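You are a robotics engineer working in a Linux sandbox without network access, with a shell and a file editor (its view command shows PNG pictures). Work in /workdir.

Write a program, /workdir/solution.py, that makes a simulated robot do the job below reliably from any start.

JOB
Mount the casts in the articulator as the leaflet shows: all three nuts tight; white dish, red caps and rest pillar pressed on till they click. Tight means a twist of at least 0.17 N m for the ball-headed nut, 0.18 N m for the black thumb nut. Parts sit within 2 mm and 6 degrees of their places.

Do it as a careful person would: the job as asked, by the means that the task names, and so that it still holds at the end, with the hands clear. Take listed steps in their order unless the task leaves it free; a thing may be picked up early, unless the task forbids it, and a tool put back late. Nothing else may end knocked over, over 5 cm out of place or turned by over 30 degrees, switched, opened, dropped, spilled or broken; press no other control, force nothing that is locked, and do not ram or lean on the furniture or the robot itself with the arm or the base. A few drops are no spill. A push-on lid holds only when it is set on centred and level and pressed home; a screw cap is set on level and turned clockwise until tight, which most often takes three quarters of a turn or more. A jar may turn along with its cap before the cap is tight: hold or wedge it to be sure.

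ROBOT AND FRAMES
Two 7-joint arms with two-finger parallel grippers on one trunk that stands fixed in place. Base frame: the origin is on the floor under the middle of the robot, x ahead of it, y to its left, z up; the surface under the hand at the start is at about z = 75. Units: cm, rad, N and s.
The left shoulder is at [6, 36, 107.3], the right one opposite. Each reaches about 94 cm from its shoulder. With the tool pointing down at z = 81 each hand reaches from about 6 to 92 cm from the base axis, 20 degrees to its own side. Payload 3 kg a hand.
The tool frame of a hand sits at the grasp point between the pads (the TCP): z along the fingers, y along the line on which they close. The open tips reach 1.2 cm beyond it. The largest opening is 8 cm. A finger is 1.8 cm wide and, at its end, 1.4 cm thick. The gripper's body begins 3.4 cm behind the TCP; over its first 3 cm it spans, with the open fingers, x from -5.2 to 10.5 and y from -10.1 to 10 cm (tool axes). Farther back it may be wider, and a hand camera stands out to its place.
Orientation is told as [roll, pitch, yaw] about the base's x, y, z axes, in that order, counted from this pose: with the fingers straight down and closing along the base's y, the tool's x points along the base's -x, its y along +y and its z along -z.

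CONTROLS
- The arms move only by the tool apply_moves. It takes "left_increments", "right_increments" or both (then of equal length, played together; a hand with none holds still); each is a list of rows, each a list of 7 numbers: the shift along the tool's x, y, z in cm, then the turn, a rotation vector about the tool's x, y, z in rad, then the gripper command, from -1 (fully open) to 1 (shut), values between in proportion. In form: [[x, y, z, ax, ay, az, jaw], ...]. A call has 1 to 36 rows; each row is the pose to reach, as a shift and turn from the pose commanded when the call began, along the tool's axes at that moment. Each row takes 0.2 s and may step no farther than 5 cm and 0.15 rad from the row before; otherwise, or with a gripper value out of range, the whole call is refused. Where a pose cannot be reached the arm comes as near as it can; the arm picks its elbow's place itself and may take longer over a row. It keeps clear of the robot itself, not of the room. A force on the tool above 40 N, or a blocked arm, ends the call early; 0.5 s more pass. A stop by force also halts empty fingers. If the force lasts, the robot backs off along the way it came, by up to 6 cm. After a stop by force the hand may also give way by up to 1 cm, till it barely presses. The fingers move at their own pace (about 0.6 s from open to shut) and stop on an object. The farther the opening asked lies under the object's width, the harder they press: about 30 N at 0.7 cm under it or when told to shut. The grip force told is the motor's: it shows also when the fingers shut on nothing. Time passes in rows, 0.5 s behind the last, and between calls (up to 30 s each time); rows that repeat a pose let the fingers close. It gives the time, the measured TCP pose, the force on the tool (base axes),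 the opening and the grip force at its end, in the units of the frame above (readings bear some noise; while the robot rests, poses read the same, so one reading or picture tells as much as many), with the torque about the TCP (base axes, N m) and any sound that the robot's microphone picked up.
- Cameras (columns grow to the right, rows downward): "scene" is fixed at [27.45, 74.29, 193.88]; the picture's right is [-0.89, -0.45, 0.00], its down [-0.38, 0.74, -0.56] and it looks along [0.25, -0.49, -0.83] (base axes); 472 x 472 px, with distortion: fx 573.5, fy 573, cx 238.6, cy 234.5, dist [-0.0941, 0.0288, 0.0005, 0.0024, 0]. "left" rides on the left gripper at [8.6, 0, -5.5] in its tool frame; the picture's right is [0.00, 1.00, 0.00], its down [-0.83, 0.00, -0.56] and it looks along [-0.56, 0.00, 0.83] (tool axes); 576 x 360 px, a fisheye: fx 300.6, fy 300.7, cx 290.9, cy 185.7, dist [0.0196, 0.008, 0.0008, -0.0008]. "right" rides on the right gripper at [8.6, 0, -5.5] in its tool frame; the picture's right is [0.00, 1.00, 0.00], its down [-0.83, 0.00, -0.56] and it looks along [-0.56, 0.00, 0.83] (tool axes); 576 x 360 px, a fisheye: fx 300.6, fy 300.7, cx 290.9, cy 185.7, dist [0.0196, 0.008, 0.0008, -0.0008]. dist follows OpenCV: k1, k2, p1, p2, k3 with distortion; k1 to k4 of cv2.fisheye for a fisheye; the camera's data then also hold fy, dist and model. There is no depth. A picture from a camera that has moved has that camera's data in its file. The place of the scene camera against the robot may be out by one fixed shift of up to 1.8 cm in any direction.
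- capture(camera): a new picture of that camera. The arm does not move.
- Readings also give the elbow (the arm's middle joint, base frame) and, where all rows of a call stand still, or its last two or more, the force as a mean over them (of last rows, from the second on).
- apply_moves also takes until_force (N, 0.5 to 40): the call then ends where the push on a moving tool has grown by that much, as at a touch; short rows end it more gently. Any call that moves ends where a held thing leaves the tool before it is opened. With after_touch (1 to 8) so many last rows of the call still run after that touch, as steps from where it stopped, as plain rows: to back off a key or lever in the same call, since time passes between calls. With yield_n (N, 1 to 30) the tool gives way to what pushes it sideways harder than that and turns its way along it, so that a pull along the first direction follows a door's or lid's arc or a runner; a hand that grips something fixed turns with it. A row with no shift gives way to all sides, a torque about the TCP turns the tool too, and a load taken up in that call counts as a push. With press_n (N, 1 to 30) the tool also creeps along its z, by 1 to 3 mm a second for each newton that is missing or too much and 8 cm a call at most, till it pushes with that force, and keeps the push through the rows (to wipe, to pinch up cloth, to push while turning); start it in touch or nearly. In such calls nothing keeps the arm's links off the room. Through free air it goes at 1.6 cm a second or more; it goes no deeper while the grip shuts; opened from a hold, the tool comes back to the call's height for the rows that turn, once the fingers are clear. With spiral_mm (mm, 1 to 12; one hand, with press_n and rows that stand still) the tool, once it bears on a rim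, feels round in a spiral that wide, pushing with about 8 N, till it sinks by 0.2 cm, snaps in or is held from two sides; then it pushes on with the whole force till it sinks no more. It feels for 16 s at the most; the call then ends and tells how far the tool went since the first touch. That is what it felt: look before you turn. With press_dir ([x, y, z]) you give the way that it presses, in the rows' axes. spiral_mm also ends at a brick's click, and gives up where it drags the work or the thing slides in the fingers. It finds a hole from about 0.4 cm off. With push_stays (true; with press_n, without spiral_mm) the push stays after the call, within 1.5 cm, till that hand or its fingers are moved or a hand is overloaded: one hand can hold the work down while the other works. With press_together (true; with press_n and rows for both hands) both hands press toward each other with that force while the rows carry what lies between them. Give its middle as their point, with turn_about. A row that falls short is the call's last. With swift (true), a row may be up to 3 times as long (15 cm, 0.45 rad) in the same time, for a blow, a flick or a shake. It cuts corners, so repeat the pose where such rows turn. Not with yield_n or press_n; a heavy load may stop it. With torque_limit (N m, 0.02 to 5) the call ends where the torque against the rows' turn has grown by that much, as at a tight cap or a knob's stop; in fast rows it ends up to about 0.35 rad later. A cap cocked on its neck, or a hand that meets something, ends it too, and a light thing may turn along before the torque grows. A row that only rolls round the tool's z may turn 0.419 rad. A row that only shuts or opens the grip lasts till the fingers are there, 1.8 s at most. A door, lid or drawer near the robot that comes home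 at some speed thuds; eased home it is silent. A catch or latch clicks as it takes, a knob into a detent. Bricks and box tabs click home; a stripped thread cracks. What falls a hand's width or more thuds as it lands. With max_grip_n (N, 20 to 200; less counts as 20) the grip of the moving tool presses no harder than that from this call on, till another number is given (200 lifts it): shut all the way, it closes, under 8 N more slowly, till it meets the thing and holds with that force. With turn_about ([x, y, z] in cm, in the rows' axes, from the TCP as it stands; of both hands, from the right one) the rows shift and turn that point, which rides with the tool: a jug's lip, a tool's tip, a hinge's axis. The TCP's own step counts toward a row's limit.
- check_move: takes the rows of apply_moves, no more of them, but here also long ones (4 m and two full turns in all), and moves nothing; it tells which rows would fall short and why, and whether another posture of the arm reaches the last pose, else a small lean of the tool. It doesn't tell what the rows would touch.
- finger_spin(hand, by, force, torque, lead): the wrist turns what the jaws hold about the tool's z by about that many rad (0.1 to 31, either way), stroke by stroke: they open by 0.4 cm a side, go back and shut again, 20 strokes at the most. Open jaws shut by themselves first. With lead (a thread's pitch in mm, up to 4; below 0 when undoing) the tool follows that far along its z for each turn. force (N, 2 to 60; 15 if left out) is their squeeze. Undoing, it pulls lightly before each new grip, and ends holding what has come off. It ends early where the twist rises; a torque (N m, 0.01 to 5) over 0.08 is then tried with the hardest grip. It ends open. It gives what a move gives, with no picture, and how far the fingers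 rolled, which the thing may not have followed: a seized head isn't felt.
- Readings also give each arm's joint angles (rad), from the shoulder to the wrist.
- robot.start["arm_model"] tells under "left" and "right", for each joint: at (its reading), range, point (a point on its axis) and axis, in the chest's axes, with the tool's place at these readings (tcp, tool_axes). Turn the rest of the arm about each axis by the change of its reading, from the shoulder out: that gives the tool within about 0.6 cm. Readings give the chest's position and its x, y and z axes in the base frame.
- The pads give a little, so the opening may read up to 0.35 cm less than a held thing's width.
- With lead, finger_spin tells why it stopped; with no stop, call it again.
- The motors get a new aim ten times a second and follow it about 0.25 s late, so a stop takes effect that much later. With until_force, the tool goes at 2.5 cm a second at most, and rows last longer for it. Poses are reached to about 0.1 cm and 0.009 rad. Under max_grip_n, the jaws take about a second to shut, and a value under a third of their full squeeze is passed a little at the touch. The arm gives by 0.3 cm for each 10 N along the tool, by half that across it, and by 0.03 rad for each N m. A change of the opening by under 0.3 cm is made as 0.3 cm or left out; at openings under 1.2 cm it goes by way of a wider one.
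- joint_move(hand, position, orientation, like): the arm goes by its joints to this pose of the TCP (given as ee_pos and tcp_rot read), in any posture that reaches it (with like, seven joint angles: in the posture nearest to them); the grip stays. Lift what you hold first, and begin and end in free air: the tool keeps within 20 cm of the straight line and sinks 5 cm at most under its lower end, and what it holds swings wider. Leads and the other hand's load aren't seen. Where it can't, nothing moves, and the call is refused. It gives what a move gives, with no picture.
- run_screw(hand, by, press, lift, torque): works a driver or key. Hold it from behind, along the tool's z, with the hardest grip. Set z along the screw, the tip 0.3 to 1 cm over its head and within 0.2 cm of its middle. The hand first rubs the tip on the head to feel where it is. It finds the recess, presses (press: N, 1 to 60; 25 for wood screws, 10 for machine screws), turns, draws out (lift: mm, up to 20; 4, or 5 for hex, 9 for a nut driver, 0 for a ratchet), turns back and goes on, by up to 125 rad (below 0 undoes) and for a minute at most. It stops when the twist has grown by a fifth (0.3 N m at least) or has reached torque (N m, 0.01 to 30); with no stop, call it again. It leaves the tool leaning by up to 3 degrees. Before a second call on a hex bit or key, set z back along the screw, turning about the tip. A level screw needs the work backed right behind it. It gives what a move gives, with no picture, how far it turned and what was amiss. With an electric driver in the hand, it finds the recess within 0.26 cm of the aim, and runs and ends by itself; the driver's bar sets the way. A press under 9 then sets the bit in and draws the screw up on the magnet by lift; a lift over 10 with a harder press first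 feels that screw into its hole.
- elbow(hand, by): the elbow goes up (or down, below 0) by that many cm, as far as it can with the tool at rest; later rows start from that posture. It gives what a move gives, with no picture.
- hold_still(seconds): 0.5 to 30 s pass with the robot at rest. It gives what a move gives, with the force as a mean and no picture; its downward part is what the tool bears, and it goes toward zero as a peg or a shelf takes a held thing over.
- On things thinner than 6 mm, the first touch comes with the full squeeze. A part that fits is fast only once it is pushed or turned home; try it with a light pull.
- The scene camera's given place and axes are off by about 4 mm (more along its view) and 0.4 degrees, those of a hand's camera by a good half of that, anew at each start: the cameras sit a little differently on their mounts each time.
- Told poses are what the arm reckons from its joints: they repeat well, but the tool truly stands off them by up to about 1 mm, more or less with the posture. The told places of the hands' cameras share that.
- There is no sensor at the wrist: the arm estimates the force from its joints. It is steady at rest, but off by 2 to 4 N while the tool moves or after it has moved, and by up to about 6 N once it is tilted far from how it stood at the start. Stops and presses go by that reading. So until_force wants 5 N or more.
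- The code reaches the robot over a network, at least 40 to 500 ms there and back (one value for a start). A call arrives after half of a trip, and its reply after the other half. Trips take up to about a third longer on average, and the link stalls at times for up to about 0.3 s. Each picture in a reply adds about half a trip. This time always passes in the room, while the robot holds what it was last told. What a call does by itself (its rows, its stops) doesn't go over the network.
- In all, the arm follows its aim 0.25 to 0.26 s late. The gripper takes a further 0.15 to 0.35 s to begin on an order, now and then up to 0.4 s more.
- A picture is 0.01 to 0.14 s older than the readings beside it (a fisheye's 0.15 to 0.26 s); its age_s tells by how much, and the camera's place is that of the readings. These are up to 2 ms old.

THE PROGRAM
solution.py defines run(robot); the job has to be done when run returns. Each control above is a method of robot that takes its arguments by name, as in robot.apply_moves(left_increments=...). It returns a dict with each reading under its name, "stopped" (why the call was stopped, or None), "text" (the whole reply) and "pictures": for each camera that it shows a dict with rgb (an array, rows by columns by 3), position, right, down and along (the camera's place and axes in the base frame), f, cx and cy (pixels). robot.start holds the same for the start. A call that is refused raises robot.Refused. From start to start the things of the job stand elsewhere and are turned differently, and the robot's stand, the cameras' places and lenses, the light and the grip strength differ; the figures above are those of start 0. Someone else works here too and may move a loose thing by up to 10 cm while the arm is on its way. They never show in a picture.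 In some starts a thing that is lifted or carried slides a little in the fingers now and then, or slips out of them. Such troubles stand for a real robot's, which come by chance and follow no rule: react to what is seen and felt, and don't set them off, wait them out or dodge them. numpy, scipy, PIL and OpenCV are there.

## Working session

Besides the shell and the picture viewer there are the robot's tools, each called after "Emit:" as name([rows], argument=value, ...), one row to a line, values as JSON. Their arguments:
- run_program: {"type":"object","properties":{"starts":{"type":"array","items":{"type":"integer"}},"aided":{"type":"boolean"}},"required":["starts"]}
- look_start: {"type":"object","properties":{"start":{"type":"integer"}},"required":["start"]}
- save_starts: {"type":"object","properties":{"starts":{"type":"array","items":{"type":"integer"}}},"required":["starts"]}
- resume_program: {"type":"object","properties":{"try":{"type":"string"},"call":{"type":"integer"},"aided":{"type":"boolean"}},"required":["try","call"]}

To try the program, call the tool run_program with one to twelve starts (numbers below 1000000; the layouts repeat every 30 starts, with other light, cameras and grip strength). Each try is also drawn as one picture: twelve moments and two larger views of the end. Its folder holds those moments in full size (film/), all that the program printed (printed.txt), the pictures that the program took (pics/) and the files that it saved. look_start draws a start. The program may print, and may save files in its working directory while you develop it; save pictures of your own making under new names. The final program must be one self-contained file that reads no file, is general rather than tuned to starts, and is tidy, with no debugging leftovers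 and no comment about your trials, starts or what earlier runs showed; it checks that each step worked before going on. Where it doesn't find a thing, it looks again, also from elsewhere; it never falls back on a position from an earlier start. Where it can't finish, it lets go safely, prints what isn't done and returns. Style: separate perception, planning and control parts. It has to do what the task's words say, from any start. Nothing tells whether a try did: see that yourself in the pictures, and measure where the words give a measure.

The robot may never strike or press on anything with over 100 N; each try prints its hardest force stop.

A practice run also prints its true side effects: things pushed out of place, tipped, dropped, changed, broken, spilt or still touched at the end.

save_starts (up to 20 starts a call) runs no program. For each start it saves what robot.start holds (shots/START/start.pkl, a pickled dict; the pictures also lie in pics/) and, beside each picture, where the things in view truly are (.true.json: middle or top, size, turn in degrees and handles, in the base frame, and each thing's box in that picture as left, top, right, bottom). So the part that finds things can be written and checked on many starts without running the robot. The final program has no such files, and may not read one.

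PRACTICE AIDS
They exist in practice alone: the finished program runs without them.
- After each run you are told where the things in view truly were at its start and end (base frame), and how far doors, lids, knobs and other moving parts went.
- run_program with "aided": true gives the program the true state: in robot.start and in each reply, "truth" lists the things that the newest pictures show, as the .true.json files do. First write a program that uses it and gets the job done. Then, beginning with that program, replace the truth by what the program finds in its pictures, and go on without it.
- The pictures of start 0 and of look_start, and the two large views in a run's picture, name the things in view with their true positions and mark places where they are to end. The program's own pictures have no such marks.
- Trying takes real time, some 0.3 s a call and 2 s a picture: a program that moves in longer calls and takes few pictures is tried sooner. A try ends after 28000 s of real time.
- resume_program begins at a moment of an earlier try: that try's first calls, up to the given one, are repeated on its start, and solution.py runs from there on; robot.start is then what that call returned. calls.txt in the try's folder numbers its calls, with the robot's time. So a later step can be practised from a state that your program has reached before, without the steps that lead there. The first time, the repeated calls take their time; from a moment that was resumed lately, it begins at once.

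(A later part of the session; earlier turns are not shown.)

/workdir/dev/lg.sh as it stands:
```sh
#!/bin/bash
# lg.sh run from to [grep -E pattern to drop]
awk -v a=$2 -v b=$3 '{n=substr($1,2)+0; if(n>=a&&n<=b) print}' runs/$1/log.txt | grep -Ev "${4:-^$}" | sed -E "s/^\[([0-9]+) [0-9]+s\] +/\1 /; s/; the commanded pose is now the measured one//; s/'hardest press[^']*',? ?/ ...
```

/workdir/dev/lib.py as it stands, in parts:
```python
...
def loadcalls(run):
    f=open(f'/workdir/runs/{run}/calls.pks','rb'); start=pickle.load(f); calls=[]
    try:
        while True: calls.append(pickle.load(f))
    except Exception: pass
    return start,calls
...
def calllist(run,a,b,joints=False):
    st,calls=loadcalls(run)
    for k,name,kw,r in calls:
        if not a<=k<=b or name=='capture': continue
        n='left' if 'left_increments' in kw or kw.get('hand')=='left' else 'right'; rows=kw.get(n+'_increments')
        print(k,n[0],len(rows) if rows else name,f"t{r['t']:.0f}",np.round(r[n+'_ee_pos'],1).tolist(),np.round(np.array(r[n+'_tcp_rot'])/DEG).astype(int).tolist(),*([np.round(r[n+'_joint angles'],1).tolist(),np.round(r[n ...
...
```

Emit:
run_program(starts=[103,93,96,110], aided=true)

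```text
start 103: the program ran to its end; ended at 1744 s after 662 calls; force stops 0; side effects: none; picture: runs/023_start103/film.png
truly, at the start (base frame, cm): lower articulator frame middle [69.9, 7.4, 76.5], turned -98.0 degrees; square post middle [76.8, 42.0, 80.2], turned -92.0 degrees; square post middle [76.6, 35.5, 80.2], turned -92.0 degrees; cross brace middle [76.3, 27.5, 77.0], turned -92.0 degrees; blue mounting plate middle [94.0, 39.4, 75.8], turned -89.0 degrees; yellow mounted cast middle [66.8, 33.4, 77.6], turned -92.0 degrees; red wax bite middle [66.1, 50.4, 75.9], turned 107.0 degrees; blue mounted cast middle [49.9, 43.8, 77.9], turned 99.0 degrees; orange mounting plate middle [64.1, 22.1, 77.2], turned -177.0 degrees; upper articulator frame middle [73.0, -10.6, 77.4], turned 69.0 degrees; incisal pin middle [77.5, -30.5, 82.1], turned -90.0 degrees; ball-headed nut middle [67.1, -41.7, 76.4], turned -29.0 degrees; ball-headed nut middle [79.9, -26.4, 77.2], turned -1.0 degrees; black thumb nut middle [51.0, -27.5, 76.5], turned 116.0 degrees; white incisal dish middle [86.9, -31.7, 75.7], turned -160.0 degrees; red joint cap middle [60.5, -33.7, 76.5], turned 103.0 degrees
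truly, at the end (base frame, cm): lower articulator frame middle [58.7, 5.1, 76.5], turned -91.0 degrees; square post middle [64.5, 0.4, 81.0], turned -95.0 degrees; square post middle [64.6, 9.6, 81.0], turned -5.0 degrees; cross brace middle [64.6, 5.1, 84.0], turned -90.0 degrees; blue mounting plate middle [58.9, 5.1, 77.4], turned 89.0 degrees; yellow mounted cast middle [58.6, 5.1, 79.4], turned -92.0 degrees; red wax bite middle [58.4, 5.1, 81.4], turned -91.0 degrees; blue mounted cast middle [58.6, 5.1, 83.7], turned -91.0 degrees; orange mounting plate middle [58.8, 5.1, 86.7], turned -90.0 degrees; upper articulator frame middle [58.6, 5.1, 87.3], turned -91.0 degrees; incisal pin middle [50.6, -4.0, 76.0], turned 7.0 degrees; ball-headed nut middle [64.5, 0.4, 85.8], turned 33.0 degrees; ball-headed nut middle [64.6, 9.6, 85.8], turned 95.0 degrees; black thumb nut middle [58.8, 5.1, 87.9], turned 133.0 degrees; white incisal dish middle [52.8, 5.2, 77.3], turned 148.0 degrees; red joint cap middle [64.4, 0.5, 88.0], turned 29.0 degrees
Trying again: the left arm stopped on its way (stopped in row 5 (left hand): the held thing left the tool; the commanded pose is now the measured one).
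Trying again: the fingers did not close right on the ball-headed nut.
Trying again: the right arm stopped on its way (stopped in row 8 (right hand): the held thing left the tool; the commanded pose is now the measured one).
The casts are mounted.

start 93: the program ran to its end; ended at 1379 s after 542 calls; force stops 0; side effects: none; picture: runs/023_start93/film.png
truly, at the start (base frame, cm): lower articulator frame middle [64.6, 8.6, 76.5], turned -80.0 degrees; square post middle [72.5, 43.0, 80.2], turned -90.0 degrees; square post middle [72.5, 36.5, 80.2], turned -90.0 degrees; cross brace middle [72.5, 28.5, 77.0], turned -90.0 degrees; blue mounting plate middle [89.9, 38.7, 75.8], turned -175.0 degrees; yellow mounted cast middle [62.7, 34.0, 77.6], turned -90.0 degrees; red wax bite middle [49.6, 21.0, 76.3], turned 80.0 degrees; blue mounted cast middle [58.1, 55.1, 77.1], turned -88.0 degrees; orange mounting plate middle [45.1, 6.8, 76.4], turned 11.0 degrees; upper articulator frame middle [68.9, -15.1, 77.6], turned -111.0 degrees; incisal pin middle [72.5, -30.5, 82.1], turned -90.0 degrees; ball-headed nut middle [64.0, -41.7, 76.4], turned 77.0 degrees; ball-headed nut middle [83.1, -30.1, 76.4], turned -70.0 degrees; black thumb nut middle [52.6, -24.2, 76.4], turned 101.0 degrees; white incisal dish middle [56.8, -33.0, 76.5], turned 5.0 degrees; red joint cap middle [52.0, 7.8, 75.7], turned -88.0 degrees
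truly, at the end (base frame, cm): lower articulator frame middle [61.7, 1.9, 76.5], turned -79.0 degrees; square post middle [68.3, -1.5, 81.0], turned 7.0 degrees; square post middle [66.5, 7.5, 81.0], turned 7.0 degrees; cross brace middle [67.4, 3.1, 84.0], turned -78.0 degrees; blue mounting plate middle [61.9, 1.9, 77.4], turned -168.0 degrees; yellow mounted cast middle [61.7, 1.8, 79.4], turned -79.0 degrees; red wax bite middle [61.4, 1.7, 81.4], turned -78.0 degrees; blue mounted cast middle [61.6, 1.8, 83.7], turned -78.0 degrees; orange mounting plate middle [61.8, 1.8, 86.7], turned 14.0 degrees; upper articulator frame middle [61.6, 1.8, 87.3], turned -79.0 degrees; incisal pin middle [55.7, 0.6, 84.1], turned -111.0 degrees; ball-headed nut middle [68.3, -1.5, 85.8], turned 103.0 degrees; ball-headed nut middle [66.5, 7.5, 85.8], turned -60.0 degrees; black thumb nut middle [61.8, 1.8, 87.9], turned -83.0 degrees; white incisal dish middle [55.9, 0.7, 77.3], turned 74.0 degrees; red joint cap middle [66.4, 7.5, 87.9], turned -72.0 degrees
The casts are mounted.

start 96: the program ran to its end; ended at 1753 s after 610 calls; force stops 0; side effects: none; picture: runs/023_start96/film.png
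truly, at the start (base frame, cm): lower articulator frame middle [74.1, 5.5, 76.5], turned -90.0 degrees; square post middle [79.9, 47.4, 80.2], turned -88.0 degrees; square post middle [80.2, 40.9, 80.2], turned -88.0 degrees; cross brace middle [80.5, 32.9, 77.0], turned -88.0 degrees; blue mounting plate middle [55.4, 29.3, 76.6], turned -166.0 degrees; yellow mounted cast middle [70.6, 38.0, 77.6], turned -88.0 degrees; red wax bite middle [90.6, 38.8, 75.5], turned -173.0 degrees; blue mounted cast middle [58.1, 11.1, 77.1], turned -2.0 degrees; orange mounting plate middle [73.3, 16.7, 76.4], turned 172.0 degrees; upper articulator frame middle [75.9, -11.2, 76.8], turned 176.0 degrees; incisal pin middle [82.0, -28.0, 82.1], turned -94.0 degrees; ball-headed nut middle [56.7, -9.3, 77.2], turned -97.0 degrees; ball-headed nut middle [57.4, -38.0, 76.4], turned -164.0 degrees; black thumb nut middle [72.5, -40.6, 75.6], turned -20.0 degrees; white incisal dish middle [54.3, -17.5, 76.3], turned -92.0 degrees; red joint cap middle [55.9, -27.0, 76.5], turned -67.0 degrees
truly, at the end (base frame, cm): lower articulator frame middle [60.9, 5.0, 76.5], turned -91.0 degrees; square post middle [66.7, 0.4, 81.0], turned -5.0 degrees; square post middle [66.8, 9.6, 81.0], turned -5.0 degrees; cross brace middle [66.8, 5.0, 84.0], turned -90.0 degrees; blue mounting plate middle [61.1, 5.0, 77.4], turned -1.0 degrees; yellow mounted cast middle [60.9, 5.0, 79.4], turned -91.0 degrees; red wax bite middle [60.6, 5.0, 81.4], turned -92.0 degrees; blue mounted cast middle [60.9, 5.0, 83.7], turned -92.0 degrees; orange mounting plate middle [61.1, 5.1, 86.7], turned 178.0 degrees; upper articulator frame middle [60.9, 5.0, 87.3], turned -91.0 degrees; incisal pin middle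 [54.9, 5.1, 84.1], turned -135.0 degrees; ball-headed nut middle [66.8, 9.6, 85.8], turned -9.0 degrees; ball-headed nut middle [66.7, 0.4, 85.8], turned 25.0 degrees; black thumb nut middle [61.1, 5.1, 87.9], turned 176.0 degrees; white incisal dish middle [55.0, 5.1, 77.3], turned 92.0 degrees; red joint cap middle [66.7, 0.4, 88.0], turned -165.0 degrees
Trying again: the right arm stopped on its way (stopped in row 20 (right hand): the arm was blocked (forearm on something outside); the commanded pose is now the measured one).
Trying again: the rest pillar has moved.
The casts are mounted.

start 110: the program ran to its end; ended at 2273 s after 683 calls; force stops 0; side effects: none; picture: runs/023_start110/film.png
truly, at the start (base frame, cm): lower articulator frame middle [66.0, -4.5, 76.5], turned -97.0 degrees; square post middle [77.5, 33.0, 80.2], turned -90.0 degrees; square post middle [77.5, 26.5, 80.2], turned -90.0 degrees; cross brace middle [77.5, 18.5, 77.0], turned -90.0 degrees; blue mounting plate middle [87.8, 35.0, 75.8], turned -28.0 degrees; yellow mounted cast middle [67.7, 24.0, 77.6], turned -90.0 degrees; red wax bite middle [48.8, 33.8, 76.2], turned 167.0 degrees; blue mounted cast middle [51.4, -5.2, 77.1], turned -50.0 degrees; orange mounting plate middle [60.3, 43.1, 76.4], turned 39.0 degrees; upper articulator frame middle [71.2, -21.1, 77.6], turned -103.0 degrees; incisal pin middle [77.3, -38.0, 82.1], turned -89.0 degrees; ball-headed nut middle [92.6, -36.8, 76.4], turned 92.0 degrees; ball-headed nut middle [72.5, -42.0, 77.2], turned 96.0 degrees; black thumb nut middle [48.9, -34.0, 76.3], turned 129.0 degrees; white incisal dish middle [73.3, -50.2, 75.7], turned -162.0 degrees; red joint cap middle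 [58.0, -21.1, 76.5], turned 76.0 degrees
truly, at the end (base frame, cm): lower articulator frame middle [62.9, 0.0, 76.5], turned -97.0 degrees; square post middle [68.1, -5.2, 81.0], turned -12.0 degrees; square post middle [69.2, 3.9, 81.0], turned -10.0 degrees; cross brace middle [68.6, -0.7, 84.0], turned -97.0 degrees; blue mounting plate middle [63.1, 0.0, 77.4], turned -7.0 degrees; yellow mounted cast middle [62.8, 0.1, 79.4], turned -99.0 degrees; red wax bite middle [62.6, 0.1, 81.4], turned -99.0 degrees; blue mounted cast middle [62.8, 0.1, 83.7], turned -98.0 degrees; orange mounting plate middle [63.0, 0.0, 86.7], turned -5.0 degrees; upper articulator frame middle [62.7, 0.1, 87.3], turned -97.0 degrees; incisal pin middle [56.8, 0.8, 84.1], turned -40.0 degrees; ball-headed nut middle [68.0, -5.2, 85.8], turned 0.0 degrees; ball-headed nut middle [69.2, 3.9, 85.8], turned 153.0 degrees; black thumb nut middle [63.0, 0.0, 87.9], turned -96.0 degrees; white incisal dish middle [57.0, 0.8, 77.3], turned -86.0 degrees; red joint cap middle [69.1, 3.9, 88.0], turned 39.0 degrees
Trying again: the left arm stopped on its way (stopped in row 13 (left hand): the held thing left the tool; the commanded pose is now the measured one).
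Trying again: the left arm stopped on its way (stopped in row 8 (left hand): the held thing left the tool; the commanded pose is now the measured one).
Trying again: the hands had no room to move the ball-headed nut.
Trying again: the ball-headed nut is not home.
The casts are mounted.
```

```bash
cd /workdir; python3 dev/sm.py 023; cat /tmp/o3.txt; grep -n "== 1[2-7]" runs/023_start103/log.txt
```

```text
023_start103 [661 3441s scene[] STOP40(stopped in row 5 (left hand): the held thing left the t) 
  !!40 'left arm stopped on its way (stopped in row 5 (left hand): held thing left tool; commanded pose is now measur
 way:upper frame stop |0@91 J snap |1@117 |2@139 JJ |3@163 JJ |4@187 stop JJ stop JJJ s12.5 s12.5 T9.76 |5@245 
  !!257 'fingers did not close right on ball-headed nut')
 stop J s12.5 s12.5 s12.5 T10.7 |6@313 stop |7@352 |8@373 |9@394 |10@416 |11@437 |12@460 |13@481 J STOP495(stopped in row 8 (right hand): the held thing left the ) 
  !!495 'right arm stopped on its way (stopped in row 8 (right hand): held thing left tool; commanded pose is now meas
 s12.5 s12.5 T9.2 T0.84 |14@557 snap p27 |15@581 snap |16@604 stop JJ snap p27 |17@647 |finished@661
023_start110 [682 4523s scene[] |0@55 snap |1@79 |2@101 STOP113(stopped in row 13 (left hand): the held thing left the ) 
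  !!113 'left arm stopped on its way (stopped in row 13 (left hand): held thing left tool; commanded pose is now measu
 lowfind120:0.08 stop JJ |3@159 JJ STOP174(stopped in row 8 (left hand): the held thing left the t) 
  !!174 'left arm stopped on its way (stopped in row 8 (left hand): held thing left tool; commanded pose is now measur
 |4@198 JJJJ s12.5 s12.5 s12.5 s12.5 T0.33 |5@242 stop 
  !!266 'hands had no room to move ball-headed nut')
 stop s12.5 s12.5 s12.5 s12.5 s11.5 
  !!321 'ball-headed nut is not home')
 s12.5 s12.5 s12.5 s12.5 T0.04 |6@338 |7@360 |8@381 |9@402 JJ |10@426 |11@447 |12@469 |13@491 stop s12.5 s12.5 T9.63 T0.56 |14@560 snap |15@583 snap |16@607 stop JJ p27 p30 snap |17@668 |finished@682
023_start93 [541 2861s scene[] way:rest pillar stop JJJ |0@75 spiral snap |1@100 J |2@124 |3@145 |4@166 s12.5 s12.5 T10.3 |5@200 J s12.5 s12.5 T10.1 |6@236 stop JJ stop |7@276 |8@297 |9@318 |10@339 |11@360 |12@382 |13@403 s12.5 s12.5 T8.99 T0.56 |14@457 snap |15@480 snap |16@503 snap p27 |17@527 |finished@541
023_start96 [609 3506s scene[] way:blue cast stop |0@71 snap |1@95 |2@116 |3@137 |4@158 s12.5 s12.5 T9.77 |5@193 s12.5 s12.5 s12.5 s5.41 T0.04 |6@234 JJ STOP238(stopped in row 20 (right hand): the arm was blocked (fo) 
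  !!238 'right arm stopped on its way (stopped in row 20 (right hand): arm was blocked (forearm on something outside);
 JJJ |7@264 |8@285 stop |9@321 |10@343 |11@365 stop JJ |12@405 |13@426 s12.5 s12.5 T9.63 T0.56 |14@480 snap |15@503 snap |16@526 stop 
  !!532 'rest pillar has moved')
 stop JJ stop JJJ p27 snap p30 |17@595 |finished@609
start9 11 upper frame [87.69 -36.66 75.00 y0.0 t0.0] [ 88. -37.] [39. 21.] NONE 2s
start97 8 wax bite [83.52 33.04 75.80 y81.2 t0.0] [83. 33.] [-31.  18.] NONE 2s
start97 13 thumb nut [62.57 1.42 75.00 y54.8 t0.0] [63.  1.] [ 1. -2.] NONE 31s
start97 13 thumb nut [59.03 1.84 75.00 y-51.3 t0.0] [59.  2.] [ 0. -6.] NONE 31s
288
305:[460 2038s] == 12 pin t 1225.2
323:[481 2139s] == 13 thumb nut t 1266.9
360:[557 3013s] == 14 red cap t 1548.2
381:[581 3141s] == 15 red cap t 1593.0
401:[604 3242s] == 16 rest pillar t 1633.0
434:[647 3410s] == 17 plumb t 1712.3
```

```bash
cd /workdir; W=230 dev/lg.sh 023_start103 460 560 'hover|calibrated|joint_move|lower False' | head -70; W=230 dev/lg.sh 023_start103 645 670 'hover|calibrated|joint_move|lower False'
```

```text
460 frame 0.68 seen 0.41 [0.02,-0.02,-0.01] [-0,-0,0] [58.94 4.99 75.02 y-90.6 t0]
460 mounted 0.78 n363 g-0 [0.03 0.02 11.27 y-0.3 t0.2] meant [0.00 0.00 11.30 y0 t0] [([-0.1,-0.25,12.28],-91,0)]
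460 == 12 pin t 1225.2
460 plan 0.3s right direct open 3.16 at [0,0,12.1] lean 0.08 0.04 yaw 37.21 -0.55
464 find pin 0.6s 0.62 [77.50 -30.57 75.80 y-67.9 t0.1] mid [77.51,-30.56,82.05] 0.15 [([77.5,-30.5,82.1],-90,0)]
464 plan 0.1s right direct open 3.16 at [0,0,12.1] lean 0.14 0.04 yaw 67.11 -0.55
466 recheck 0.62 [77.49,-30.56,82.05] [77.49 -30.57 75.80 y-67.7 t0.1]
471 picked 1.29 29.6 hold-plan [0.05,-0.03,-0.07] [0.1,0.4,0.2]
473 held 0.85 g0.2 [0,-0.06,-0.04] [0.2,-0.2,-0] [([52.9,5.1,98.9],-158,0)] [52.85,5.05,98.89]
473 frame 0.71 seen 0.96 [-0.07,-0.03,-0.02] [0.1,-0,-0.1] [58.88 4.97 74.99 y-90.7 t0]
473 seat 0.69 n495 [0.02 -0.00 11.30 y-0.1 t0]
475 held 0.85 g0.2 [-0.02,-0.05,-0.04] [0.1,-0.2,-0] [([52.9,5.1,95.6],-158,0)] [52.81,5.08,95.63]
475 frame 0.72 seen 0.96 [0.03,-0.01,0] [-0,0,-0.1] [58.91 4.96 75.00 y-90.7 t0]
475 seat 0.70 n981 [0.03 -0.01 11.30 y-0.1 t0]
478 lower True [0.04,0.03,0.43] [-0.1,0.1,-0.1] [0.02 -6.18 2.85 y-45.1 t0.2] [-1.8,1.1,-1.1]
481 frame 0.74 seen 0.68 [0.01,0.05,-0] [0.1,0,0.2] [58.92 5.01 74.99 y-90.6 t0.1]
481 mounted 0.68 n143 g0 [0.07 -6.40 2.84 y-45 t1.1] meant [0.02 -6.21 2.82 y-45 t0] [([0.06,-6.12,9.1],-158,1)]
481 == 13 thumb nut t 1266.9
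481 plan 0.0s right direct open 4.75 at [0,0,1.5] lean 0.02 0.07 yaw 30.39 149.44
485 find thumb nut 0.7s 0.60 [51.01 -27.56 75.80 y-83.2 t0] mid [51.01,-27.56,76.44] 0.2 [([51,-27.5,76.4],116,0)]
485 plan 0.0s right direct open 4.75 at [0,0,1.5] lean 0.04 0.07 yaw 171.77 149.44
489 recheck 0.6 [51.02,-27.57,76.44] [51.02 -27.57 75.80 y-83.8 t0]
494 picked 2.93 28.6 hold-plan [0.05,-0,-0.02] [0.1,-0.2,-0.2]
495 STOP row 8: the held thing left the tool [54.53 -12.60 85.32 y71.1 t179.6]
495 !! SETBACK Setback('the right arm stopped on its way (row 8: the held thing left the tool)')
498 plan 0.0s right direct open 4.75 at [0,0,1.5] lean 0 0.07 yaw 165 149.44
502 find thumb nut 0.7s 0.61 [53.73 -16.18 75.80 y-92.3 t0] mid [53.73,-16.18,76.44] 3.66 [([53.7,-16.1,76.4],124,0)]
506 find thumb nut 0.6s 0.48 [53.73 -16.19 75.80 y-90.3 t0] mid [53.73,-16.19,76.44] 0.01 [([53.7,-16.1,76.4],124,0)]
506 plan 0.0s right direct open 4.75 at [0,0,1.5] lean 0.03 0.07 yaw 119.73 149.44
508 recheck 0.48 [53.73,-16.19,76.44] [53.73 -16.19 75.80 y-87.5 t0.1]
513 picked 2.93 29.1 hold-plan [-0.06,-0.01,0.02] [0.3,-0.1,-0.1]
515 held 0.69 g-0.3 [-0.03,0.1,-0.01] [-0.2,0.1,0] [([58.9,4.9,92.6],150,0)] [58.93,4.83,92.6]
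515 frame 0.66 seen 0.87 [0.09,-0.04,-0.04] [0,-0,0] [59.01 4.97 74.95 y-90.5 t0.1]
515 seat 0.71 n504 [0.03 -0.02 11.30 y0.1 t0]
517 held 0.63 g-0.5 [-0.01,0.08,0] [-0,0.1,-0] [([59,5,89.5],150,0)] [58.96,4.88,89.44]
517 frame 0.67 seen 0.84 [-0,0.01,-0] [0,0,-0.1] [59.01 4.98 74.95 y-90.6 t0.1]
517 seat 0.70 n943 [0.04 -0.01 11.30 y0.2 t0.1]
520 lower True [-0.02,0,0.98] [-0.1,-0.2,-0.1] [0.04 -0.03 12.90 y29.9 t0.2] [-0.9,1,-0.1]
521 press 7 [] None [0.02 -0.01 12.89 y29.9 t0.2] 89.36 [-2.4,-0.4,7.3] [-0.32,0.08,0.18] []
522 press 7 ['torque_limit'] None [-0.09 0.07 12.84 y-170.5 t0.2] 89.31 [1.6,-0.1,7.9] [-0.09,-0.04,0.13] []
529 finger_spin None 12.57 [-0.10 0.02 13.92 y59.7 t0.3] 4.48 [-1.1,-0.3,-1.2]
531 finger_spin None 12.57 [-0.03 -0.05 13.87 y59.6 t0.5] 4.48 [-0.4,0.1,-1.8]
533 finger_spin the twist at the wrist rose to the torque asked for 9.2 [-0.05 0.00 13.95 y112.7 t0.7] 4.48 [0.4,1.1,-0.3]
536 frame 0.58 seen 0.94 [-0.08,0.02,0.05] [-0,0,0.4] [58.92 5.00 75.00 y-90.3 t0.1]
536 mounted 0.76 n145 g-0.3 [0.05 -0.02 12.28 y30 t0.7] meant [0.04 -0.01 12.32 y30 t0] [([-0.01,0.06,12.9],127,0)]
554 finger_spin the twist at the wrist rose to the torque asked for 0.84 [-0.04 -0.03 14.12 y-120.6 t0.5] 4.56 [-1.4,0.6,-1.4]
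557 frame 0.62 seen 0.89 [0.08,0.05,-0.06] [-0,-0.1,-0.1] [59.00 5.05 74.94 y-90.3 t0]
557 mounted 0.77 n152 g-0.3 [0.10 -0.07 12.29 y30 t0.8] meant [0.04 -0.01 12.32 y30 t0] [([0.05,-0.1,12.96],134,0)]
557 == 14 red cap t 1548.2
557 plan 0.3s right direct open 4.05 at [0,0,1.45] lean 0.02 0.02 yaw -0.04 -0.3
647 frame 0.60 seen 0.83 [-0.08,0.01,0.01] [0.1,0,-0.2] [58.84 5.10 74.93 y-91.3 t0.1]
647 mounted 0.75 n117 g0.1 [-0.01 5.55 12.35 y-15 t0.5] meant [-0.01 5.59 12.32 y-15 t0] []
647 == 17 plumb t 1712.3
649 frame 0.56 seen 1.00 [-0.03,-0.11,0.03] [-0,0.1,-0] [58.81 4.99 74.97 y-91.4 t0.1]
649 seat 0.76 n346 [0.02 0.00 11.30 y0.5 t0]
661 == finished t 1737.0
661 end None
```

```bash
cd /workdir; cat src/70_lookout.py; sed -n 1,110p src/40_finder.py; sed -n 320,374p src/40_finder.py
```

```text
# =============================================================================
# Control: looking
# =============================================================================

class Lookout:
    """Takes the pictures that keep the scene true."""

    SWEEPS = ((0.0, ((39, 34), (55, 34), (70, 34), (70, 11), (55, 11), (39, 11))),
              (0.7, ((44, 36), (60, 36), (74, 30), (62, 16), (58, -2), (42, 8))),
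              (-0.7, ((36, 38), (52, 38), (68, 38), (68, 20), (52, 20), (36, 20))))

    def __init__(self, arms):
        self.arms, self.scene = arms, None

    def park(self, but=None):
        for arm in self.arms:
            if arm is not but and not arm.parked:
                arm.park(self.scene and obstacles_of(self.scene))

    def look_from(self, arm, pose):
        self.park(but=arm)
        arm.aim_jaws(8.0)
        arm.travel(pose, obstacles_of(self.scene))
        return arm.picture()

    def sweep(self, number):
        """Pictures of the whole desk from high above; each number gives other views."""
        yaw, places = self.SWEEPS[number]
        pictures = []
        for arm in self.arms:
            self.park(but=arm if self.scene else None)
            for x, y in places:
                pose = tool_pose([x, arm.side * y, 106], arm.side * yaw, 0.25)
                arm.aim_jaws(8.0)
                arm.travel(pose, obstacles_of(self.scene)) if self.scene else arm.follow([pose], rest=1)
                pictures.append(arm.picture())
        return pictures

    def survey(self):
        """Finds the desk, the lower frame and as many of the parts as show."""
        pictures = []
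        for number in range(len(self.SWEEPS)):
            pictures += self.sweep(number)
            for arm in self.arms:
                own = [picture for picture in pictures if picture.camera is arm.camera]
                learn_table_tone(own)
                calibrate_on_fingers(own[-1])
            self.scene = find_scene(pictures) or self.scene
            if self.scene and min(part.rating for part in self.scene.others()) > TRUSTED:
                break
        if not self.scene or self.scene.frame.rating < TRUSTED:
            raise Failure('the lower frame was not found')

    def finder(self, pictures, part, near=True):
        known = [other for other in self.scene.others(part) if other.rating > TRUSTED]
        return Finder(pictures, self.scene.desk, known, part.middle if near else None)

    def find_near(self, pictures, part):
        """The best candidate for the part about where it was, or None."""
        if not pictures:
            return None
        finder = self.finder(pictures, part)
        found = finder.find(part.kind, part.pose)
        return found if found.rating >= TRUSTED else finder.find(part.kind, part.pose, thorough=True)

    def search(self, part):
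        """Looks over the whole desk for a part that is not where it was. A doubtful find is left to the close look."""
        pictures = []
        for number in range(len(self.SWEEPS)):
            pictures += self.sweep(number)
            found = self.finder(pictures, part, near=False).find(part.kind, thorough=True)
            if part.update(found):
                return
        if found is None or found.rating < 0.3 * TRUSTED:
            raise Failure(f'the {part.kind.name} was not found')
        part.pose = found.pose

    def relocate(self):
        """Looks from high above for an articulator that is not where it was."""
        frame = self.scene.frame
        for number in range(len(self.SWEEPS)):
            pictures = self.sweep(number)
            if self.track([pictures[k] for k in best_views(pictures, LOWER.shape, frame.pose, 4)]):
                frame.rating = 1.0
                return
        raise Failure('the articulator was not found')

    def inspect(self, arm, part, last):
        """Measures a loose part from close by, ending with the tool turned much like `last`. Returns the pictures."""
        farther = 0.0
        for _ in range(4):
            expected = part.middle
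            pictures = [self.look_from(arm, pose) for pose in viewpoints(arm, self.scene, part, last, farther)]
            found = self.find_near(pictures, part)
            seen = part.update(found)
            if seen and not farther and np.linalg.norm(part.middle - expected) < 3:
                return pictures
            if farther and not seen:
                if found is None or found.rating < 0.6 * TRUSTED:
                    break
                part.pose = found.pose
            farther = 0.0 if seen or farther else 13.0
        part.rating = 0.0
        raise Setback(f'the {part.kind.name} is not where it was')

    def recheck(self, arm, part, pictures):
        """A last look before the fingers come down."""
        pictures = pictures + [arm.picture()]
        now = self.finder(pictures[-1:], part).judge(part.kind, part.pose, 0.03)
        if now.rating < 0.6 * TRUSTED or np.linalg.norm(now.middle - part.middle) > 0.5:
            raise Setback(f'the {part.kind.name} has moved')
        finder = self.finder(pictures, part)
        closer = finder.levelled(finder.judge(part.kind, part.pose, 0.05))
        if closer.rating > TRUSTED:
            part.pose = closer.pose

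    def track(self, pictures, seat=None):
        """Takes the articulator's pose, and that of one mounted part in it, from the pictures. Returns whether they show it."""
        scene = self.scene
        fit = fit_articulator(scene, pictures, scene.frame.pose)
        if fit.score < FITTING:
            fit = find_articulator(scene, pictures)
        if fit.score < FITTING:
            return False
        scene.frame.pose = fit.pose
        if seat:
            fit = fit_seat(scene, seat, pictures)
            if fit.score > FITTING:
                seat.pose = squared(inverse(scene.frame.pose) @ fit.pose, seat.pose[2, 3])
        return True

    def calibrate(self, arm):
        """Learns how the arm's camera sits, from three views of the bare lower frame."""
        frame = self.scene.frame
        pictures = [self.look_from(arm, tool_pose(frame.middle + 12 * UP, arm.side * yaw * DEG)) for yaw in (-85, -15, 55)]
        if not self.track(pictures):
            frame.rating = 0.0
            raise Setback('the lower frame is not where it was')
        sights = [(picture, LOWER.shape, False) for picture in pictures] + [(pictures[1], finger_marks(8.0), True)]
        calibrate(arm.camera, sights, FINE, frame.pose)
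        self.track(pictures)

    def measure_mounted(self, arm, step, part, place):
        """The fit of a part that should sit at this place of the articulator, in the lower frame's axes.

        A doubtful first look, from where the hand stands, is followed by two from the sides.
        """
        scene, pictures = self.scene, [arm.picture()]
        for again in (False, True):
            part.pose = scene.frame.pose @ place
            if again:
                pictures = [self.look_from(arm, pose) for pose in viewpoints(arm, scene, part, arm.pose)[::-1]] or pictures
            self.track([picture.masked(*part.blocker) for picture in pictures])
            fit = fit_mounted(scene, step, place, pictures)
            if sits_right(step.kind, fit, place):
                break
        return fit


# =============================================================================
# Perception: the parts
# =============================================================================

TRUSTED = 0.2       # the rating from which a part counts as seen
FITTING = 0.3       # the score from which a fit counts as right


def flipped(kind, pose):
    """The part upside down in the same place."""
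    return turned_about(pose, turn(np.pi * pose[:3, 0]), apply(pose, kind.shape.middle))


def steadied(kind, pose):
    """The same pose of a round part, turned about its own axis so that its x is level."""
    if kind.reversible and pose[2, 2] < -0.1:
        pose = flipped(kind, pose)
    if kind.symmetry or np.hypot(pose[2, 0], pose[2, 1]) < 0.02:
        return pose
    return pose @ pose_at([0, 0, 0], about_z(np.arctan2(-pose[2, 0], pose[2, 1])))


def at_rest(kind, pose):
    """The pose after the least turn about the part's middle that makes it lie stable."""
    ups = []
    for rest in kind.rests:
        spins = (np.arange(kind.symmetry) * 2 * np.pi / kind.symmetry if kind.symmetry
                 else [np.arctan2(*pose[2, 1::-1]) - np.arctan2(*rest[2, 1::-1])])
        ups += [pose[:3, :3] @ about_z(spin) @ rest[2, :3] for spin in spins]
    return turned_about(pose, turn_between(max(ups, key=lambda up: up[2]), UP), apply(pose, kind.shape.middle))


def squared(pose, z):
    """The pose made upright, at this height."""
    return pose_at([*pose[:2, 3], z], about_z(yaw_of(pose)))


@dataclass(eq=False)
class Part:
    kind: Kind
    pose: np.ndarray
    rating: float = 0.0     # how well the pictures bear it out, from 0 to 1

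    @property
    def middle(self):
        return apply(self.pose, self.kind.shape.middle)

    @property
    def blocker(self):
        return self.kind.shape, self.pose

    @property
    def in_holder(self):
        return self.kind.slender and tilt_of(self.pose) < 0.5

    def update(self, found):
        """Takes over a new finding if that can be trusted, and tells whether it did."""
        if found is None or found.rating < TRUSTED:
            return False
        self.pose, self.rating = steadied(self.kind, found.pose), found.rating
        return True


def colour_agreement(kind, pose, pictures, masks):
    """How well the part's colours fill its outline in the pictures, and end with it."""
    shape = kind.shape
    coats = [kind.colours] * len(shape.paints) if kind.polished and abs(pose[2, 2]) < 0.7 else shape.paints
    paints = sorted(set(coats))
    colours = {name for paint in paints for name in paint} - {'mirror'}
    filled, areas, spill = np.zeros(len(paints)), np.zeros(len(paints)), np.zeros(2)
    for picture, mask in zip(pictures, masks):
        eye = apply(inverse(pose), picture.eye)
        order = np.argsort([-abs(body[:, 2].mean() - eye[2]) for body in shape.bodies])
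        polygons = [picture.outline(apply(pose, shape.bodies[k])) for k in order]
        if any(polygon is None for polygon in polygons):
            continue
        scale = picture.focal[0] / np.linalg.norm(eye - shape.middle)
        corners = np.vstack(polygons)[:, 0]
        low = np.maximum(corners.min(0) - int(scale), 0)
        window = np.s_[low[1]:max(0, corners[:, 1].max() + int(scale)), low[0]:max(0, corners[:, 0].max() + int(scale))]
        seen = mask[window]
        if min(seen.shape) < 2:
            continue
        labels = np.zeros(seen.shape, np.uint8)
        for k, polygon in zip(order, polygons):
            cv2.fillConvexPoly(labels, polygon - low, 1 + paints.index(coats[k]))
        for k, paint in enumerate(paints):
            if paint:
                inside = seen * cv2.erode(np.uint8(labels == k + 1), None)
                filled[k] += (inside * picture.share(paint, window)).sum()
                areas[k] += inside.sum()
        away = cv2.distanceTransform(np.uint8(labels == 0), cv2.DIST_L2, 3)
        around = seen * (away > 1.5 + 0.05 * scale) * (away < 2.5 + 0.4 * scale)
        spill += (around * picture.share(colours, window)).sum(), around.sum()
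    return np.average(filled / (areas + 8), weights=np.sqrt(areas) + 1e-6) * (1 - spill[0] / (spill[1] + 10)) ** 2


def shows_hollow(kind, pose, pictures):
    """Whether the pictures show the shaded inner wall of the part's hollow, within its bright red rim."""
    shades = []
    for picture in pictures if kind.hollow else ():
        eye = apply(inverse(pose), picture.eye)
        bearings = np.arctan2(-eye[1], -eye[0]) + np.linspace(-0.8, 0.8, 9)
        far_side = np.stack([np.cos(bearings), np.sin(bearings)], 1)
        arcs = [at_height((kind.hollow + 0.12 * (z == 0)) * far_side, z) for z in (0.0, 0.15, 0.25, 0.35)]
        pixels = picture.project(apply(pose, arcs))
        if 0.25 < -unit(eye)[2] < 0.96 and picture.sample(picture.clear, pixels).min() > 0.99:
            rim, *wall = np.median(picture.sample(picture.smooth, pixels), 1) + 4


def fit_articulator(scene, pictures, guess):
    """The pose of the lower frame with all that is on it."""
    return fit_shape(scene.assembly(), guess, pictures, belief([0.5, 0.5, 0.08], [0.002, 0.002, 0.05]),
                     schedule=COARSE + FINE[1:], anchor=squared(guess, TABLE_Z), limit=800)


def find_articulator(scene, pictures):
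    """The same, when it may stand anywhere near."""
    guesses = Finder(pictures, scene.desk, around=scene.frame.middle).guesses(LOWER, LOWER.rests[0], 3)
    guesses += [pose_at(guess[:3, 3], scene.frame.pose[:3, :3]) for guess in guesses] + [scene.frame.pose]
    poses = [squared(shifted(guess, [x, y, 0]), TABLE_Z) for guess in guesses for x, y in [(0, 0), *circle(0.9, sides=4)]]
    return max((fit_articulator(scene, pictures, pose) for pose in poses), key=lambda fit: fit.score * min(1.0, 3 * fit.seen))


def fit_seat(scene, seat, pictures):
    """Where a mounted part stands within its play."""
    others = [(part.kind.shape, scene.frame.pose @ part.pose) for part in scene.mounted if part is not seat]
    return fit_shape(seat.kind.shape, scene.frame.pose @ seat.pose, pictures, belief([0.06, 0.06, 0.01], [0.002, 0.002, 0.02]),
                     [scene.frame.blocker, *others])


def fit_mounted(scene, step, place, pictures):
    """The fit of a part that has been put at this place, or has stuck over it; both are in the lower frame's axes."""
    blockers, prior = [part.blocker for part in scene.articulator()], belief([0.3, 0.3, 0.2], [0.05, 0.05, 0.1])
    home, *stuck = (fit_shape(step.kind.shape, scene.frame.pose @ shifted(place, lift * UP), pictures, prior, blockers,
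                              COARSE + FINE[1:]) for lift in min(step.entry, 1.5) * np.array([0, 0.5, 1]))
    best = max(stuck, key=lambda fit: fit.score)
    fit = best if best.score > home.score + 0.04 else home
    return replace(fit, pose=inverse(scene.frame.pose) @ fit.pose)


def offset_from(kind, fit, place):
    """How far the part's middle lies beside its place, and how far over it."""
    off = apply(fit.pose, kind.shape.middle) - apply(place, kind.shape.middle)
    return np.hypot(*off[:2]), off[2]


def sits_right(kind, fit, place):
    aside, height = offset_from(kind, fit, place)
    return fit.score > FITTING and aside < 0.33 and -0.45 < height < 0.27 and tilt_of(fit.pose) < 6 * DEG


def fit_held(kind, hold, picture):
    """The pose of a part in the fingers. It is taken to be `hold`, in the tool's axes, unless it has clearly slid."""
    tool = picture.tool
    snug = fit_shape(kind.shape, tool @ hold, [picture], belief([0.1, 0.04, 0.06], [0.015, 0.04, 0.03], tool[:3, :3]),
                     schedule=COARSE[1:] + FINE)
    slides = [pose_at([x, 0, z], about_y(pitch)) for (x, z), pitch in
              itertools.product(((0, 0), (0, 0.5), (0, -0.4), (0.5, 0), (-0.5, 0)), (0, -0.22, 0.22))]
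    loose = belief([0.3, 0.04, 0.4], [0.015, 0.2, 0.03], tool[:3, :3])
    slid = max((fit_shape(kind.shape, tool @ slide @ hold, [picture], loose, schedule=COARSE + FINE[1:], anchor=tool @ hold,
                          limit=200) for slide in slides), key=lambda fit: fit.score)
    return slid if slid.score > snug.score + 0.1 else snug
```

```bash
cd /workdir/dev; python3 -c "
from lib import *
st,calls=loadcalls('023_start103'); last=None
for k,n,kw,r in calls:
    if k<476: continue
    t=[t for t in r.get('truth') or [] if t['name']=='incisal pin']
    if t and (last is None or np.linalg.norm(np.subtract(t[0]['centre'],last))>.25): print(k,n,t[0]['centre'],t[0]['tilt'],r.get('heard')); last=t[0]['centre']
    elif r.get('heard'): print(k,'heard',r['heard'])
calllist('023_start103',645,665)
"
```

```text
476 apply_moves [52.7, 5.1, 95.2] 1 None
478 apply_moves [52.8, 5.1, 84.1] 0 None
576 apply_moves [52.6, 4.9, 84.2] 8 None
577 apply_moves [50.6, -4.0, 76.0] 84 snap
600 heard snap
643 heard snap
645 r 4 t1711 [64.8, 5.1, 93.0] [0, 0, -1] [-0.2, -0.6, -1.3] 2.32 
646 r 2 t1712 [65.3, 5.0, 94.6] [0, -1, -1] [0.1, 0.6, -0.7] 2.32 
648 r 15 t1717 [52.6, 5.3, 93.7] [-1, 0, 89] [0.4, 0.4, -0.3] 7.94 
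650 r 3 t1719 [52.6, 5.1, 93.4] [0, 0, 89] [1.0, 0.2, -1.0] 2.58 
651 r 3 t1720 [52.6, 5.0, 90.0] [0, 0, 89] [-0.8, 0.4, -1.4] 2.58 
652 r 3 t1722 [52.6, 5.0, 90.0] [0, 0, 89] [-0.9, 0.5, -1.2] 0.0 
653 r 1 t1723 [52.6, 5.0, 90.0] [0, 0, 89] [-1.1, 0.3, -1.2] 0.0 
654 r 3 t1725 [52.6, 5.0, 90.0] [0, 0, 89] [-0.9, 0.4, -1.3] 2.32 
655 r 3 t1726 [52.7, 5.1, 93.6] [0, 0, 89] [-1.3, -0.7, -1.6] 2.32 
656 r 15 t1730 [52.6, 5.1, 93.5] [0, 0, 179] [-0.7, -0.8, -1.7] 2.58 
657 r 3 t1731 [52.6, 5.1, 90.1] [0, 0, 178] [-0.8, 1.5, -2.8] 2.58 
658 r 3 t1733 [52.6, 5.1, 90.0] [0, 0, 179] [-0.1, 0.5, -1.1] 0.0 
659 r 1 t1734 [52.6, 5.1, 90.0] [0, 0, 179] [-0.2, 0.6, -1.0] 0.0 
660 r 3 t1736 [52.6, 5.1, 90.0] [0, 0, 179] [-0.3, 0.7, -1.2] 2.32 
661 r 3 t1737 [52.6, 5.0, 93.5] [0, 0, 179] [-0.5, 1.1, -2.0] 2.32 
662 r 28 t1744 [47.0, -36.0, 104.0] [0, 14, 0] [-2.2, -0.4, -1.5] 7.98 
```

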